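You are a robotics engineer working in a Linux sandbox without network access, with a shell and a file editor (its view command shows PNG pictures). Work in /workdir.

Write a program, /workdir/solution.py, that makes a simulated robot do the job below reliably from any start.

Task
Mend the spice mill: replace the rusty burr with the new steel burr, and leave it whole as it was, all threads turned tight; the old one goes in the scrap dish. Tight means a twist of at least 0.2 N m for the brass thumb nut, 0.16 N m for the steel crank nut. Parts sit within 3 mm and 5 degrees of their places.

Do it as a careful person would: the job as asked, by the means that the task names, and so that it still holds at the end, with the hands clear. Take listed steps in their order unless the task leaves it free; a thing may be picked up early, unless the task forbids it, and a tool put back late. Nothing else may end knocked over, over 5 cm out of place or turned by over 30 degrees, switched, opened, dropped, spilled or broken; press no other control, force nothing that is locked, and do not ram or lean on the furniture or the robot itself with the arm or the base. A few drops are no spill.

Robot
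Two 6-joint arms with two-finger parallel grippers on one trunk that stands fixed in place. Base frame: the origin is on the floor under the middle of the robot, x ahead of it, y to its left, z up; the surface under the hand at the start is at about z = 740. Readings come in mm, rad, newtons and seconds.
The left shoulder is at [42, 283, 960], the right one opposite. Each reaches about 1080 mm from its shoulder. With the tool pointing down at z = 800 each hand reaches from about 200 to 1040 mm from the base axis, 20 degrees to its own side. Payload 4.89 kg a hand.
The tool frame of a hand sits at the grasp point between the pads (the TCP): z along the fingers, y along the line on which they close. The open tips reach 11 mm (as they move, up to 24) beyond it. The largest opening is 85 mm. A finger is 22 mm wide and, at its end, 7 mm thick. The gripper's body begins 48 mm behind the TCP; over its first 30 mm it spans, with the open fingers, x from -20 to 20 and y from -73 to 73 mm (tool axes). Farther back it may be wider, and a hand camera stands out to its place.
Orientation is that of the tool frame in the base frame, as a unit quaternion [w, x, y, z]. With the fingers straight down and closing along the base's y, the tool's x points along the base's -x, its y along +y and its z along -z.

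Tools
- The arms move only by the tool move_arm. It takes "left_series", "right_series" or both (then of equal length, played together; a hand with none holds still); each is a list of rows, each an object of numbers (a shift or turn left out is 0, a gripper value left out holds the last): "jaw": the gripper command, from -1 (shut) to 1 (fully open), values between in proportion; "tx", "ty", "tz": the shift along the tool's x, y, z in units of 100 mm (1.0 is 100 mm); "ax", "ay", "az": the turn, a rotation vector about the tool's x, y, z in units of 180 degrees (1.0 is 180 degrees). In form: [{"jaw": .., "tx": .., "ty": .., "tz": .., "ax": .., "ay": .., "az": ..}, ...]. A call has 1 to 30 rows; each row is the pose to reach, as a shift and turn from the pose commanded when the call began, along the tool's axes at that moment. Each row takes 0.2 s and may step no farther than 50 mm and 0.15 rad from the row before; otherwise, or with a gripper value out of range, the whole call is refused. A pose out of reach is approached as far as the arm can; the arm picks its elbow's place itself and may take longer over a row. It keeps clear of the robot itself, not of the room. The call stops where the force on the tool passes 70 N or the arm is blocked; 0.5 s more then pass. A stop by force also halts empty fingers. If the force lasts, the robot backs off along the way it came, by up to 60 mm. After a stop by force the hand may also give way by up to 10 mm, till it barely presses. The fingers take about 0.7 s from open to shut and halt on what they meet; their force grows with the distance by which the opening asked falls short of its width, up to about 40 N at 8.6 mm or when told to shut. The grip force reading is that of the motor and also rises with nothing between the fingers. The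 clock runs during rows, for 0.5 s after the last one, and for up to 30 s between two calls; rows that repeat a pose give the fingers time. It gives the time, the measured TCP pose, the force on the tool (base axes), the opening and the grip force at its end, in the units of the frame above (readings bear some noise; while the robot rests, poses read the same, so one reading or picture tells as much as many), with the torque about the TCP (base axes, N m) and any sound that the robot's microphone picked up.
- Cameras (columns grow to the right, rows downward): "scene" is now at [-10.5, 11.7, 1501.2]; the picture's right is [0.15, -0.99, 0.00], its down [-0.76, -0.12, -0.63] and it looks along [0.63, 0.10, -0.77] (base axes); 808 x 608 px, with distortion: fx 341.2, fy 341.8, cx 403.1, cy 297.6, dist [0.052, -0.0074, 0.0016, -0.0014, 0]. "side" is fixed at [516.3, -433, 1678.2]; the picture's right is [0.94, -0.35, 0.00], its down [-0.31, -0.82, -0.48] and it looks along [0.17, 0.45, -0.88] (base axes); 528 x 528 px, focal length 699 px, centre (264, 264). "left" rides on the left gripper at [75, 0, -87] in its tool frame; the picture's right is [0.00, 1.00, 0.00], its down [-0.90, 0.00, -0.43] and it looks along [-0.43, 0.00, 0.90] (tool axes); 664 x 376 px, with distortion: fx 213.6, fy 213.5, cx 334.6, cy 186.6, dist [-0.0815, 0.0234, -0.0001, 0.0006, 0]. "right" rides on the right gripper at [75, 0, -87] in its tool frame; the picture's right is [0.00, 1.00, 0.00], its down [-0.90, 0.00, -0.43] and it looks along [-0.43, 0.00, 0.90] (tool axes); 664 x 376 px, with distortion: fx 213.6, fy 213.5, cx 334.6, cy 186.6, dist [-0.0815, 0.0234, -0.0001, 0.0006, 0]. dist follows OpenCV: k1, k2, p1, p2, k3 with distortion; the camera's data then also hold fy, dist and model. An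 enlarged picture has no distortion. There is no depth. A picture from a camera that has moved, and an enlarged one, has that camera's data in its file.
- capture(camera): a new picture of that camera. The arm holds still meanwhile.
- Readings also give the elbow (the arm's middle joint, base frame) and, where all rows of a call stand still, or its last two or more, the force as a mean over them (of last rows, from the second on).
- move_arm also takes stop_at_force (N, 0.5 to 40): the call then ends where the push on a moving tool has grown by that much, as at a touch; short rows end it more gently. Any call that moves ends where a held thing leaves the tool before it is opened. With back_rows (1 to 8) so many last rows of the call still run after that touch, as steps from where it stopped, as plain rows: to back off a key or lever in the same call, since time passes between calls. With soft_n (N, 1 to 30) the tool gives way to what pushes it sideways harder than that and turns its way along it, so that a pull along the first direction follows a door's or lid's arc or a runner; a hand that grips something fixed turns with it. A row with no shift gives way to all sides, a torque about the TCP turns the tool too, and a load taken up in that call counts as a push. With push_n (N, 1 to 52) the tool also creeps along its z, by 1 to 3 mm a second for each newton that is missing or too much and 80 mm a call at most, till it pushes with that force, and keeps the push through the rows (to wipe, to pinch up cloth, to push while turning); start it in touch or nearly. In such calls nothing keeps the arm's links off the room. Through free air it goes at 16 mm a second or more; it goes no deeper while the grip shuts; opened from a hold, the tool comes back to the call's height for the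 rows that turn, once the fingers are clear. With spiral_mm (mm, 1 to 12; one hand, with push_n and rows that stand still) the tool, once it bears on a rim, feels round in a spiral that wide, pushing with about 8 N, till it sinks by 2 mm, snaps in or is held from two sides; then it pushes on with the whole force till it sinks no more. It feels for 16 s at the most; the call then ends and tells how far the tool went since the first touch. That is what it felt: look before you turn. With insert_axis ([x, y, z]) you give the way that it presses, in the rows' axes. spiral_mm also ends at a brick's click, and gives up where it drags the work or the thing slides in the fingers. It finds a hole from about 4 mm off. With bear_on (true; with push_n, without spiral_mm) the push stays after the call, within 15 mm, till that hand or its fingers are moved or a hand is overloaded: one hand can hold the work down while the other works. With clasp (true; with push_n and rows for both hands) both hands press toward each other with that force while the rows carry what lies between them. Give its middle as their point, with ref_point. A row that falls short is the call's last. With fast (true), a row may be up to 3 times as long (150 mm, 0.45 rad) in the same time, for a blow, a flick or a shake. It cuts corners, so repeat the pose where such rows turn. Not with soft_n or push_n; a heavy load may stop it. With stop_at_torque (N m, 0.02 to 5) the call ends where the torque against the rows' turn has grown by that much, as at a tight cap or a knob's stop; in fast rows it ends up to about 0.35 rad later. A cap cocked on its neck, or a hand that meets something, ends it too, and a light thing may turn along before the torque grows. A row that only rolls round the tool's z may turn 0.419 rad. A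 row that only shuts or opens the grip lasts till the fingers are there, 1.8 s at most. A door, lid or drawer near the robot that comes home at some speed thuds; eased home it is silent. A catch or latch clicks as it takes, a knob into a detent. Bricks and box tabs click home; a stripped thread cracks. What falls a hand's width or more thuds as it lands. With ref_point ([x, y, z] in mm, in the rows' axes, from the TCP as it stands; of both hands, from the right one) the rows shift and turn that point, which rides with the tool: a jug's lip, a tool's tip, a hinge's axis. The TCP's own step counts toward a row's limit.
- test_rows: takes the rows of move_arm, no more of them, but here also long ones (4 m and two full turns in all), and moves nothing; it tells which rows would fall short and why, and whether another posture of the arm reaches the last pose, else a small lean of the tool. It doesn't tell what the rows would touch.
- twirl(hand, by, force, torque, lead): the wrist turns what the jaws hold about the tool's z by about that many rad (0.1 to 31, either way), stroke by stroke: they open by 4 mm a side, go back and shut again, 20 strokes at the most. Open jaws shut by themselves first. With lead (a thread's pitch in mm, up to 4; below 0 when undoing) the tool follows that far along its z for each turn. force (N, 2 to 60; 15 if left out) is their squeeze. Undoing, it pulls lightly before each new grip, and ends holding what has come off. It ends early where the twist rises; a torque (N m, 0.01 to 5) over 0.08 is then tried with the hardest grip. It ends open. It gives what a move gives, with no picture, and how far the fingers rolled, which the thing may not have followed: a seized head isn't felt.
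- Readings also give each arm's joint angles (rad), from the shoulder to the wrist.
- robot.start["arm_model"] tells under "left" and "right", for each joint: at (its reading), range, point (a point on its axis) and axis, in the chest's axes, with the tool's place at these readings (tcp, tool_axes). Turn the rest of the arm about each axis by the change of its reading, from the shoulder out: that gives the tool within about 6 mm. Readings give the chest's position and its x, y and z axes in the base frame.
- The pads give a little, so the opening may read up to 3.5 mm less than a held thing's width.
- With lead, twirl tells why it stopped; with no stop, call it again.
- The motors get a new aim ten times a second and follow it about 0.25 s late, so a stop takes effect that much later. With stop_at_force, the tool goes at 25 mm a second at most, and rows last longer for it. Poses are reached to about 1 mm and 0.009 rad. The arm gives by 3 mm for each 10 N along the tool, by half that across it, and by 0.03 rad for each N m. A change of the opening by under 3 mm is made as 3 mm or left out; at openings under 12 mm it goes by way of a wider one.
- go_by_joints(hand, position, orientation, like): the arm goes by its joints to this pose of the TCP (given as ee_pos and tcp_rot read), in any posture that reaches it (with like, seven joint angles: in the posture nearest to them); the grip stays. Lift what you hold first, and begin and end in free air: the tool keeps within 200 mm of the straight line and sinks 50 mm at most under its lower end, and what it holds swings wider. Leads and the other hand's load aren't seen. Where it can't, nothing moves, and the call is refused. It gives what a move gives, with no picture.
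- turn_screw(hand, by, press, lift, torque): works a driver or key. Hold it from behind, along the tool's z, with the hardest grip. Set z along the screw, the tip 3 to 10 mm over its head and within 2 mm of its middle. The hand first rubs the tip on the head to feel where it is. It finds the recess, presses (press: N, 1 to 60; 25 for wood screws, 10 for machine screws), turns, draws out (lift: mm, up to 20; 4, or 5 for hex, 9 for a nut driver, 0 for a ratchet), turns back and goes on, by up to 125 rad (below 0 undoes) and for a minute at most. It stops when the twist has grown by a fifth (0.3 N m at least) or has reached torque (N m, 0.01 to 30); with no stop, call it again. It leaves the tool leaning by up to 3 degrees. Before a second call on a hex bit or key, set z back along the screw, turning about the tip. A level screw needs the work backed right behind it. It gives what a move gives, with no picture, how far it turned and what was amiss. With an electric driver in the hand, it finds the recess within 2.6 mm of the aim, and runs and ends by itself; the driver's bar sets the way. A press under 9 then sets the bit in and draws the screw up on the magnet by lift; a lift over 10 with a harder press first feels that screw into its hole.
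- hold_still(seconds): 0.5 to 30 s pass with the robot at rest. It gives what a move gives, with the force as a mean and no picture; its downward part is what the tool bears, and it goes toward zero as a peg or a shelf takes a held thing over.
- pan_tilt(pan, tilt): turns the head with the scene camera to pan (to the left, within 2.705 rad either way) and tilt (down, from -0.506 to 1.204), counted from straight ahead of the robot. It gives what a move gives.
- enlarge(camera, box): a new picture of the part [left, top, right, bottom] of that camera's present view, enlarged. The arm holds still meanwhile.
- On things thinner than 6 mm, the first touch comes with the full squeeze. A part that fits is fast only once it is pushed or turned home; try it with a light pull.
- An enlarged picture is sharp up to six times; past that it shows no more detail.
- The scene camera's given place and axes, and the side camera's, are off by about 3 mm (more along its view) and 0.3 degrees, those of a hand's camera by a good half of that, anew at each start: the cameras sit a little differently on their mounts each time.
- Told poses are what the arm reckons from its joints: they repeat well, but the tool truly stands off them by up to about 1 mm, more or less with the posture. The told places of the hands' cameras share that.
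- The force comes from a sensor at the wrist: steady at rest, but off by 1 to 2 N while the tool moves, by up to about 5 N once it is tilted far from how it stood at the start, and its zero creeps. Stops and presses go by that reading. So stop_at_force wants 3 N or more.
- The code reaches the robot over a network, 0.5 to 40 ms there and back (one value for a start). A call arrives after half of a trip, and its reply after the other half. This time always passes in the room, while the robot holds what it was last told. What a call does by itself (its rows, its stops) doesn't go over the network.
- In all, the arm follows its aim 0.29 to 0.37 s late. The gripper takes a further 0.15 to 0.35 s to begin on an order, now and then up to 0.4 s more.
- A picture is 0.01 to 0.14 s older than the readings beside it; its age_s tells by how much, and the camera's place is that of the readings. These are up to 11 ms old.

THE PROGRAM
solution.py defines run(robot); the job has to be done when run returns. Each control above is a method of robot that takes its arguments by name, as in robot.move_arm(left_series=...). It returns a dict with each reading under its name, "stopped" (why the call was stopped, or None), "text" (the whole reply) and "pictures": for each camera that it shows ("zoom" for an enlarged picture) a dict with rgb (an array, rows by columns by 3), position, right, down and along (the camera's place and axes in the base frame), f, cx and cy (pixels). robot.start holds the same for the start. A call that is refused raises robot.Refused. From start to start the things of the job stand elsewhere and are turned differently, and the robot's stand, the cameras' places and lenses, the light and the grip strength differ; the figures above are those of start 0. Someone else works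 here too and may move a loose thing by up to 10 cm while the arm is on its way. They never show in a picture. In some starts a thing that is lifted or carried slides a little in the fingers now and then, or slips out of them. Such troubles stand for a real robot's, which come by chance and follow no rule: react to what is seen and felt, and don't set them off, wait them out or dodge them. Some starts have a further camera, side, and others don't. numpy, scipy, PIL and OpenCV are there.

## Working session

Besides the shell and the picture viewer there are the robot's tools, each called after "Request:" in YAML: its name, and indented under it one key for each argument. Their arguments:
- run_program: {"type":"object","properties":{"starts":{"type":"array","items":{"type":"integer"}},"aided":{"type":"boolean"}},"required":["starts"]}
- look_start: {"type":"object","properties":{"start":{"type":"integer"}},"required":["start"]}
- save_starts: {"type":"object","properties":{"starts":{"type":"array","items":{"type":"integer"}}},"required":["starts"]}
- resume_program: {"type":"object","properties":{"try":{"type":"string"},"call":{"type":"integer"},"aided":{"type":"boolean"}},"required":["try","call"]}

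Start 0 reads:
clock: 0.0
left_ee_pos: [513.6, 224.9, 1107.7]
left_tcp_rot: [0.002, 0.001, 1.0, 0.003]
left_contact_force: [0.0, 0.0, 0.0]
left_ft_torque: [0.0, 0.0, 0.0]
left_opening: 85.0
left_gripper_force: 0.0
left_joint angles: [0.134, -0.037, 0.0, 1.696, 1.663, 1.576, 0.133]
left_elbow: [43.9, 415.1, 1384.9]
right_ee_pos: [457.8, -123.6, 1197.2]
right_tcp_rot: [0.0, 0.0, 1.0, 0.0]
right_contact_force: [0.0, 0.0, 0.0]
right_ft_torque: [0.0, 0.0, 0.0]
right_opening: 85.0
right_gripper_force: 0.0
right_joint angles: [0.367, -0.024, 0.0, 1.457, 1.431, 1.571, 0.367]
right_elbow: [47.9, -416.8, 1385.1]
chest position: [0.1, -0.1, 960.0]
chest axes: [[1.0, 0.0, 0.0], [0.0, 1.0, 0.0], [0.0, 0.0, 1.0]]
head pan, tilt: [0.154, 0.883]
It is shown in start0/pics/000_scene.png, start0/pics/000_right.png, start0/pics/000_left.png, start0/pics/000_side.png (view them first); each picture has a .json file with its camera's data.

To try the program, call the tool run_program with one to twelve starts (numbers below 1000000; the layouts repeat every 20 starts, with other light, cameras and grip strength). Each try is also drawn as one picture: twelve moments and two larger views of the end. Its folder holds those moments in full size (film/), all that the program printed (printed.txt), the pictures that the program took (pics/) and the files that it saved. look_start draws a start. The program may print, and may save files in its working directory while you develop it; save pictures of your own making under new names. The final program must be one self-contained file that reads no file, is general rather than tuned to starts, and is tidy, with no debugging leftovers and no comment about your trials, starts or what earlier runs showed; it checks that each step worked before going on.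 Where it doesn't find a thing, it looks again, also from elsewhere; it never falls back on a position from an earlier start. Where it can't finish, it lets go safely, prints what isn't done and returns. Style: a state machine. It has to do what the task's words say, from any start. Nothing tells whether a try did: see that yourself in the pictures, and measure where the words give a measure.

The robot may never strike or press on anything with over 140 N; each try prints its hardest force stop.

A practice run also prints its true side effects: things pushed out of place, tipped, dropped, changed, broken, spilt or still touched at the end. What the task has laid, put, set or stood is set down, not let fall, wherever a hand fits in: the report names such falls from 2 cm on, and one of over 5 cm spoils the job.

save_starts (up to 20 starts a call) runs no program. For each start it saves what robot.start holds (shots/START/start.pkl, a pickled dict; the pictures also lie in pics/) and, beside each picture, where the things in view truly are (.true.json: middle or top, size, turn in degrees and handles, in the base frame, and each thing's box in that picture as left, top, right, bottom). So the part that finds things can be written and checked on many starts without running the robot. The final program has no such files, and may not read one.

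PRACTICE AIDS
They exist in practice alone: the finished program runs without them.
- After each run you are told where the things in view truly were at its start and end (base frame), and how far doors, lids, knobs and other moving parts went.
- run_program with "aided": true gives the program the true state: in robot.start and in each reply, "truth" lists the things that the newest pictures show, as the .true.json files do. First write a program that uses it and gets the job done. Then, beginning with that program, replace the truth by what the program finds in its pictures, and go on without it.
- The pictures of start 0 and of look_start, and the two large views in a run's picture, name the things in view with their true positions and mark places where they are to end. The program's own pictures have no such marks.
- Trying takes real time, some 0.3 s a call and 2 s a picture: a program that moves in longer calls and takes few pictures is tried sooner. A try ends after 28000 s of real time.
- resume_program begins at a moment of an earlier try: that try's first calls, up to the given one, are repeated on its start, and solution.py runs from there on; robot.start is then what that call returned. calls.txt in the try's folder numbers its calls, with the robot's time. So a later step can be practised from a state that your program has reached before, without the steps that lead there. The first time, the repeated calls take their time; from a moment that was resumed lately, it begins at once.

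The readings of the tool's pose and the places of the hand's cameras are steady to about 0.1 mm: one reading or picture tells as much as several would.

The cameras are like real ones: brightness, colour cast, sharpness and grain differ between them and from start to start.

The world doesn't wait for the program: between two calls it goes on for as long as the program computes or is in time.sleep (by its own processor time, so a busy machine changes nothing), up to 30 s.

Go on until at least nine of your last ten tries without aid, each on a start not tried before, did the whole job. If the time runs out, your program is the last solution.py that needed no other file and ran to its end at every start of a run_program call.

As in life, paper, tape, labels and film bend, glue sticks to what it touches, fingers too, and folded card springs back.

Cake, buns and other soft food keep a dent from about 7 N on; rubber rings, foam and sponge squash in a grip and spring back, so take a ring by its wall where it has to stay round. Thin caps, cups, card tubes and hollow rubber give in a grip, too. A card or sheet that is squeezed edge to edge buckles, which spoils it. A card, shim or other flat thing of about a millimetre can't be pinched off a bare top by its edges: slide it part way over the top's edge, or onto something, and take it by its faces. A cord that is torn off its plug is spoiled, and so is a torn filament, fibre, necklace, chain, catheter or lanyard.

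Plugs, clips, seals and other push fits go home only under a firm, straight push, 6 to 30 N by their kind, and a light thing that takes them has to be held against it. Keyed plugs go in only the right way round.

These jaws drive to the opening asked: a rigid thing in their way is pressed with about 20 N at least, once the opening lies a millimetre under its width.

```bash
cd /workdir; ls -laR . | head -50; nproc; free -g; python3 -V
```

```text
.:
total 16
drwxr-xr-x  4 agent agent 4096 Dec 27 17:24 .
drwxr-xr-x 22 root  root  4096 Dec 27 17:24 ..
drwxr-xr-x  2 agent agent 4096 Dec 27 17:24 pics
drwxr-xr-x  3 agent agent 4096 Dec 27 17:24 start0

./pics:
total 8
drwxr-xr-x 2 agent agent 4096 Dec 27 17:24 .
drwxr-xr-x 4 agent agent 4096 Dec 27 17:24 ..

./start0:
total 12
drwxr-xr-x 3 agent agent 4096 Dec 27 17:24 .
drwxr-xr-x 4 agent agent 4096 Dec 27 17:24 ..
drwxr-xr-x 2 agent agent 4096 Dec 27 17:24 pics

./start0/pics:
total 1876
drwxr-xr-x 2 agent agent   4096 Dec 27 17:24 .
drwxr-xr-x 3 agent agent   4096 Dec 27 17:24 ..
-rw-r--r-- 1 agent agent    271 Jan  1  1970 000_left.json
-rw-r--r-- 1 agent agent 356408 Jan  1  1970 000_left.png
-rw-r--r-- 1 agent agent    275 Jan  1  1970 000_right.json
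-rw-r--r-- 1 agent agent 394375 Jan  1  1970 000_right.png
-rw-r--r-- 1 agent agent    272 Jan  1  1970 000_scene.json
-rw-r--r-- 1 agent agent 633462 Jan  1  1970 000_scene.png
-rw-r--r-- 1 agent agent    197 Jan  1  1970 000_side.json
-rw-r--r-- 1 agent agent 499723 Jan  1  1970 000_side.png
2
               total        used        free      shared  buff/cache   available
Mem:               3           0           3           0           0           3
Swap:              0           0           0
Python 3.13.15
```

View /workdir/start0/pics/000_scene.png

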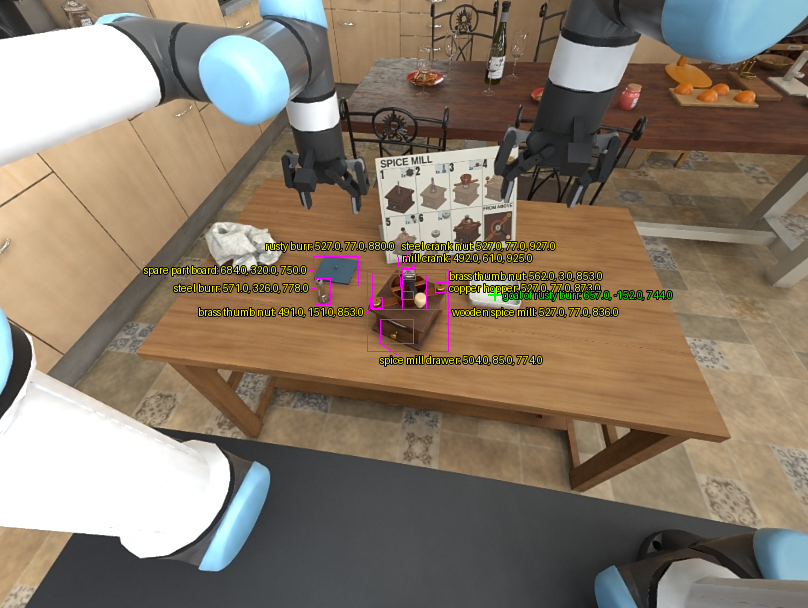

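View /workdir/start0/pics/000_right.png

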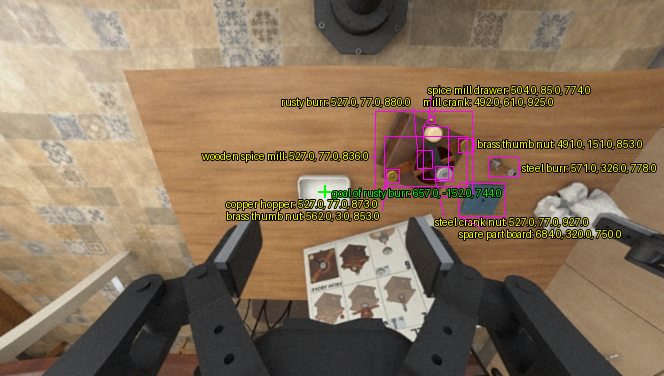

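View /workdir/start0/pics/000_left.png

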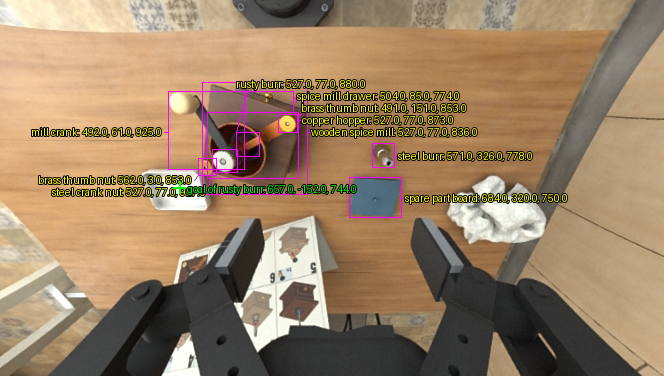

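View /workdir/start0/pics/000_side.png

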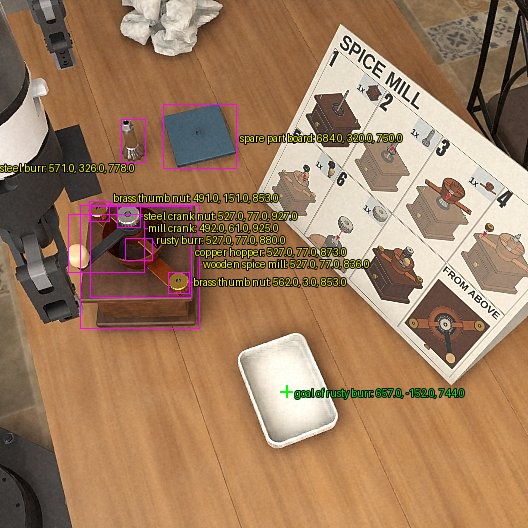

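Request:
save_starts:
  starts: [0,1,2,3,4,5,6,7,8,9,10,11,12,13,14,15,16,17,18,19]

```text
shots/0: start.pkl, pics/000_scene.true.json, pics/000_right.true.json, pics/000_left.true.json, pics/000_side.true.json
shots/1: start.pkl, pics/000_scene.true.json, pics/000_right.true.json, pics/000_left.true.json, pics/000_side.true.json
shots/2: start.pkl, pics/000_scene.true.json, pics/000_right.true.json, pics/000_left.true.json, pics/000_side.true.json
shots/3: start.pkl, pics/000_scene.true.json, pics/000_right.true.json, pics/000_left.true.json, pics/000_side.true.json
shots/4: start.pkl, pics/000_scene.true.json, pics/000_right.true.json, pics/000_left.true.json, pics/000_side.true.json
shots/5: start.pkl, pics/000_scene.true.json, pics/000_right.true.json, pics/000_left.true.json, pics/000_side.true.json
shots/6: start.pkl, pics/000_scene.true.json, pics/000_right.true.json, pics/000_left.true.json, pics/000_side.true.json
shots/7: start.pkl, pics/000_scene.true.json, pics/000_right.true.json, pics/000_left.true.json, pics/000_side.true.json
shots/8: start.pkl, pics/000_scene.true.json, pics/000_right.true.json, pics/000_left.true.json, pics/000_side.true.json
shots/9: start.pkl, pics/000_scene.true.json, pics/000_right.true.json, pics/000_left.true.json, pics/000_side.true.json
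shots/10: start.pkl, pics/000_scene.true.json, pics/000_right.true.json, pics/000_left.true.json, pics/000_side.true.json
shots/11: start.pkl, pics/000_scene.true.json, pics/000_right.true.json, pics/000_left.true.json, pics/000_side.true.json
shots/12: start.pkl, pics/000_scene.true.json, pics/000_right.true.json, pics/000_left.true.json, pics/000_side.true.json
shots/13: start.pkl, pics/000_scene.true.json, pics/000_right.true.json, pics/000_left.true.json, pics/000_side.true.json
shots/14: start.pkl, pics/000_scene.true.json, pics/000_right.true.json, pics/000_left.true.json, pics/000_side.true.json
shots/15: start.pkl, pics/000_scene.true.json, pics/000_right.true.json, pics/000_left.true.json, pics/000_side.true.json
shots/16: start.pkl, pics/000_scene.true.json, pics/000_right.true.json, pics/000_left.true.json, pics/000_side.true.json
shots/17: start.pkl, pics/000_scene.true.json, pics/000_right.true.json, pics/000_left.true.json, pics/000_side.true.json
shots/18: start.pkl, pics/000_scene.true.json, pics/000_right.true.json, pics/000_left.true.json, pics/000_side.true.json
shots/19: start.pkl, pics/000_scene.true.json, pics/000_right.true.json, pics/000_left.true.json, pics/000_side.true.json
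```

```bash
cd /workdir; cat start0/pics/*.json; python3 -c "import numpy, scipy, cv2, PIL; print(numpy.__version__, scipy.__version__, cv2.__version__, PIL.__version__)"; pip list 2>/dev/null
```

```text
{"position": [438.9, 224.7, 1194.7], "right": [0.0037, 1.0, 0.0041], "down": [0.9014, -0.0051, 0.4328], "along": [0.433, 0.0022, -0.9014], "f": 213.6, "cx": 334.6, "cy": 186.6, "fy": 213.5, "dist": [-0.0815, 0.0234, -0.0001, 0.0006, 0], "model": "radial", "age_s": 0.048}{"position": [382.6, -123.7, 1284.6], "right": [0.0014, 1.0, -0.0002], "down": [0.9029, -0.0013, 0.4299], "along": [0.4299, -0.0008, -0.9029], "f": 213.6, "cx": 334.6, "cy": 186.6, "fy": 213.5, "dist": [-0.0815, 0.0234, -0.0001, 0.0006, 0], "model": "radial", "age_s": 0.035}{"position": [-10.5, 11.7, 1501.2], "right": [0.1531, -0.9882, 0.0], "down": [-0.764, -0.1184, -0.6343], "along": [0.6268, 0.0971, -0.7731], "f": 341.2, "cx": 403.1, "cy": 297.6, "fy": 341.8, "dist": [0.052, -0.0074, 0.0016, -0.0014, 0], "model": "radial", "age_s": 0.052}{"position": [516.3, -433.0, 1678.2], "right": [0.9353, -0.3537, 0.0], "down": [-0.3098, -0.8191, -0.4829], "along": [0.1708, 0.4517, -0.8757], "f": 698.8, "cx": 264.0, "cy": 264.0, "age_s": 0.043}2.3.5 1.16.1 4.12.0 12.3.0
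```

```bash
cd /workdir; ls shots/0 shots/0/pics; cat shots/0/pics/000_left.true.json; echo; python3 - <<'E'
import pickle
d=pickle.load(open('shots/0/start.pkl','rb'))
for k,v in d.items():
    if k=='pictures':
        for c,p in v.items(): print(c,{a:(b if a!='rgb' else b.shape) for a,b in p.items()})
    else: print(k,':',v)
E
```

```text
shots/0:
pics
start.pkl

shots/0/pics:
000_left.json
000_left.png
000_left.true.json
000_right.json
000_right.png
000_right.true.json
000_scene.json
000_scene.png
000_scene.true.json
000_side.json
000_side.png
000_side.true.json
{"time_s": 0.0, "things": [{"name": "wooden spice mill", "centre": [527.0, 77.0, 836.0], "size": [150.0, 150.0, 193.0], "yaw": -109.0, "tilt": 0, "foot_top_z": [740.0, 933.0], "box": [202, 82, 307, 194]}, {"name": "steel burr", "centre": [571.0, 326.0, 778.0], "size": [39.0, 39.0, 77.0], "yaw": -26.0, "tilt": 0, "foot_top_z": [740.0, 817.0], "box": [372, 143, 394, 167]}, {"name": "copper hopper", "centre": [527.0, 77.0, 873.0], "size": [186.0, 87.0, 63.0], "yaw": -64.0, "tilt": 0, "foot_top_z": [842.0, 905.0], "box": [207, 112, 298, 178]}, {"name": "mill crank", "centre": [492.0, 61.0, 925.0], "size": [108.0, 31.0, 36.0], "yaw": -154.0, "tilt": 2, "foot_top_z": [905.0, 945.0], "box": [168, 91, 244, 169]}, {"name": "brass thumb nut", "centre": [491.0, 151.0, 853.0], "size": [26.0, 26.0, 16.0], "yaw": -109.0, "tilt": 0, "foot_top_z": [845.0, 861.0], "box": [278, 114, 297, 132]}, {"name": "brass thumb nut", "centre": [562.0, 3.0, 853.0], "size": [26.0, 26.0, 16.0], "yaw": -109.0, "tilt": 0, "foot_top_z": [845.0, 861.0], "box": [198, 158, 216, 175]}, {"name": "steel crank nut", "centre": [527.0, 77.0, 927.0], "size": [28.0, 28.0, 14.0], "yaw": -109.0, "tilt": 0, "foot_top_z": [920.0, 934.0], "box": [212, 149,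 237, 172]}, {"name": "rusty burr", "centre": [527.0, 77.0, 880.0], "size": [39.0, 39.0, 77.0], "yaw": -154.0, "tilt": 0, "foot_top_z": [842.0, 919.0], "box": [236, 132, 259, 156]}, {"name": "spice scrap", "top": [657.0, -152.0, 744.0], "size": [134.0, 94.0], "yaw": -90.0}, {"name": "spice mill drawer", "centre": [504.0, 85.0, 774.0], "handles": [[451.0, 104.0, 778.0]], "moves": "slides", "axis": [-0.94, 0.33, 0.0], "now": 0.0, "shut_open": [0.0, 70.0], "box": [244, 91, 293, 112]}, {"name": "spare part board", "centre": [684.0, 320.0, 750.0], "size": [110.0, 100.0, 20.0], "yaw": -94.0, "tilt": 0, "foot_top_z": [740.0, 760.0], "box": [349, 177, 401, 217]}]}
stopped : None
text : clock: 0.0
left_ee_pos: [513.6, 224.9, 1107.7]
left_tcp_rot: [0.002, 0.001, 1.0, 0.003]
left_contact_force: [0.0, 0.0, 0.0]
left_ft_torque: [0.0, 0.0, 0.0]
left_opening: 85.0
left_gripper_force: 0.0
left_joint angles: [0.134, -0.037, 0.0, 1.696, 1.663, 1.576, 0.133]
left_elbow: [43.9, 415.1, 1384.9]
right_ee_pos: [457.8, -123.6, 1197.2]
right_tcp_rot: [0.0, 0.0, 1.0, 0.0]
right_contact_force: [0.0, 0.0, 0.0]
right_ft_torque: [0.0, 0.0, 0.0]
right_opening: 85.0
right_gripper_force: 0.0
right_joint angles: [0.367, -0.024, 0.0, 1.457, 1.431, 1.571, 0.367]
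right_elbow: [47.9, -416.8, 1385.1]
chest position: [0.1, -0.1, 960.0]
chest axes: [[1.0, 0.0, 0.0], [0.0, 1.0, 0.0], [0.0, 0.0, 1.0]]
head pan, tilt: [0.154, 0.883]
clock : 0.0
left_ee_pos : [513.6, 224.9, 1107.7]
left_tcp_rot : [0.002, 0.001, 1.0, 0.003]
left_contact_force : [0.0, 0.0, 0.0]
left_ft_torque : [0.0, 0.0, 0.0]
left_opening : 85.0
left_gripper_force : 0.0
left_joint angles : [0.134, -0.037, 0.0, 1.696, 1.663, 1.576, 0.133]
left_elbow : [43.9, 415.1, 1384.9]
right_ee_pos : [457.8, -123.6, 1197.2]
right_tcp_rot : [0.0, 0.0, 1.0, 0.0]
right_contact_force : [0.0, 0.0, 0.0]
right_ft_torque : [0.0, 0.0, 0.0]
right_opening : 85.0
right_gripper_force : 0.0
right_joint angles : [0.367, -0.024, 0.0, 1.457, 1.431, 1.571, 0.367]
right_elbow : [47.9, -416.8, 1385.1]
chest position : [0.1, -0.1, 960.0]
chest axes : [[1.0, 0.0, 0.0], [0.0, 1.0, 0.0], [0.0, 0.0, 1.0]]
head pan, tilt : [0.154, 0.883]
scene {'position': array([ -10.5,   11.7, 1501.2]), 'right': array([ 0.1531, -0.9882,  0.    ]), 'down': array([-0.764 , -0.1184, -0.6343]), 'along': array([ 0.6268,  0.0971, -0.7731]), 'f': 341.2, 'cx': 403.1, 'cy': 297.6, 'fy': 341.8, 'dist': array([ 0.052 , -0.0074,  0.0016, -0.0014,  0.    ]), 'model': 'radial', 'age_s': 0.052, 'rgb': (608, 808, 3)}
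right {'position': array([ 382.6, -123.7, 1284.6]), 'right': array([ 1.4e-03,  1.0e+00, -2.0e-04]), 'down': array([ 0.9029, -0.0013,  0.4299]), 'along': array([ 4.299e-01, -8.000e-04, -9.029e-01]), 'f': 213.6, 'cx': 334.6, 'cy': 186.6, 'fy': 213.5, 'dist': array([-0.0815,  0.0234, -0.0001,  0.0006,  0.    ]), 'model': 'radial', 'age_s': 0.035, 'rgb': (376, 664, 3)}
left {'position': array([ 438.9,  224.7, 1194.7]), 'right': array([0.0037, 1.    , 0.0041]), 'down': array([ 0.9014, -0.0051,  0.4328]), 'along': array([ 0.433 ,  0.0022, -0.9014]), 'f': 213.6, 'cx': 334.6, 'cy': 186.6, 'fy': 213.5, 'dist': array([-0.0815,  0.0234, -0.0001,  0.0006,  0.    ]), 'model': 'radial', 'age_s': 0.048, 'rgb': (376, 664, 3)}
side {'position': array([ 516.3, -433. , 1678.2]), 'right': array([ 0.9353, -0.3537,  0.    ]), 'down': array([-0.3098, -0.8191, -0.4829]), 'along': array([ 0.1708,  0.4517, -0.8757]), 'f': 698.8, 'cx': 264.0, 'cy': 264.0, 'age_s': 0.043, 'rgb': (528, 528, 3)}
arm_model : {'left': {'at': [0.13439, -0.03595, 0.0, 1.69733, 1.664, 1.57621, 0.13282], 'range': [[-2.96706, 2.96706], [-1.65806, 1.95477], [0.0, 0.0], [0.03491, 2.86234], [-1.15192, 4.76475], [-2.96706, 2.96706], [-3.05433, 3.05433]], 'point': [[60.0, 420.0, 0.0], [41.5, 283.2, 0.0], [41.5, 283.2, 0.0], [43.9, 415.1, 424.7], [430.8, 362.8, 389.3], [413.8, 237.0, 389.3], [513.2, 224.1, 289.6]], 'axis': [[0.0, 0.0, -1.0], [0.1339, 0.991, 0.0], [0.0, 0.0, 0.0], [0.1339, 0.991, 0.0], [-0.1339, -0.991, 0.0], [0.991, -0.1339, 0.0027], [-0.0034, -0.0049, 1.0]], 'slides': [False, False, False, False, False, False, False], 'tcp': [513.7, 224.8, 147.5], 'tool_axes': [[-1.0, 0.0015, -0.0034], [0.0015, 1.0, 0.0049], [0.0034, 0.0049, -1.0]]}, 'right': {'at': [0.36722, -0.02496, 0.0, 1.45665, 1.43204, 1.5708, 0.36652], 'range':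 [[-2.96706, 2.96706], [-1.65806, 1.95477], [0.0, 0.0], [0.03491, 2.86234], [-1.15192, 4.76475], [-2.96706, 2.96706], [-3.05433, 3.05433]], 'point': [[60.0, -420.0, 0.0], [10.5, -291.2, 0.0], [10.5, -291.2, 0.0], [47.6, -417.3, 424.9], [410.0, -277.9, 479.2], [364.4, -159.4, 479.2], [457.7, -123.5, 379.3]], 'axis': [[0.0, 0.0, 1.0], [-0.3589, 0.9334, 0.0], [0.0, 0.0, 0.0], [-0.3589, 0.9334, 0.0], [0.3589, -0.9334, 0.0], [-0.9334, -0.3589, -0.0003], [0.0003, 0.0001, -1.0]], 'slides': [False, False, False, False, False, False, False], 'tcp': [457.8, -123.5, 237.2], 'tool_axes': [[-1.0, -0.0007, -0.0003], [-0.0007, 1.0, 0.0001], [0.0003, 0.0001, -1.0]]}}
```

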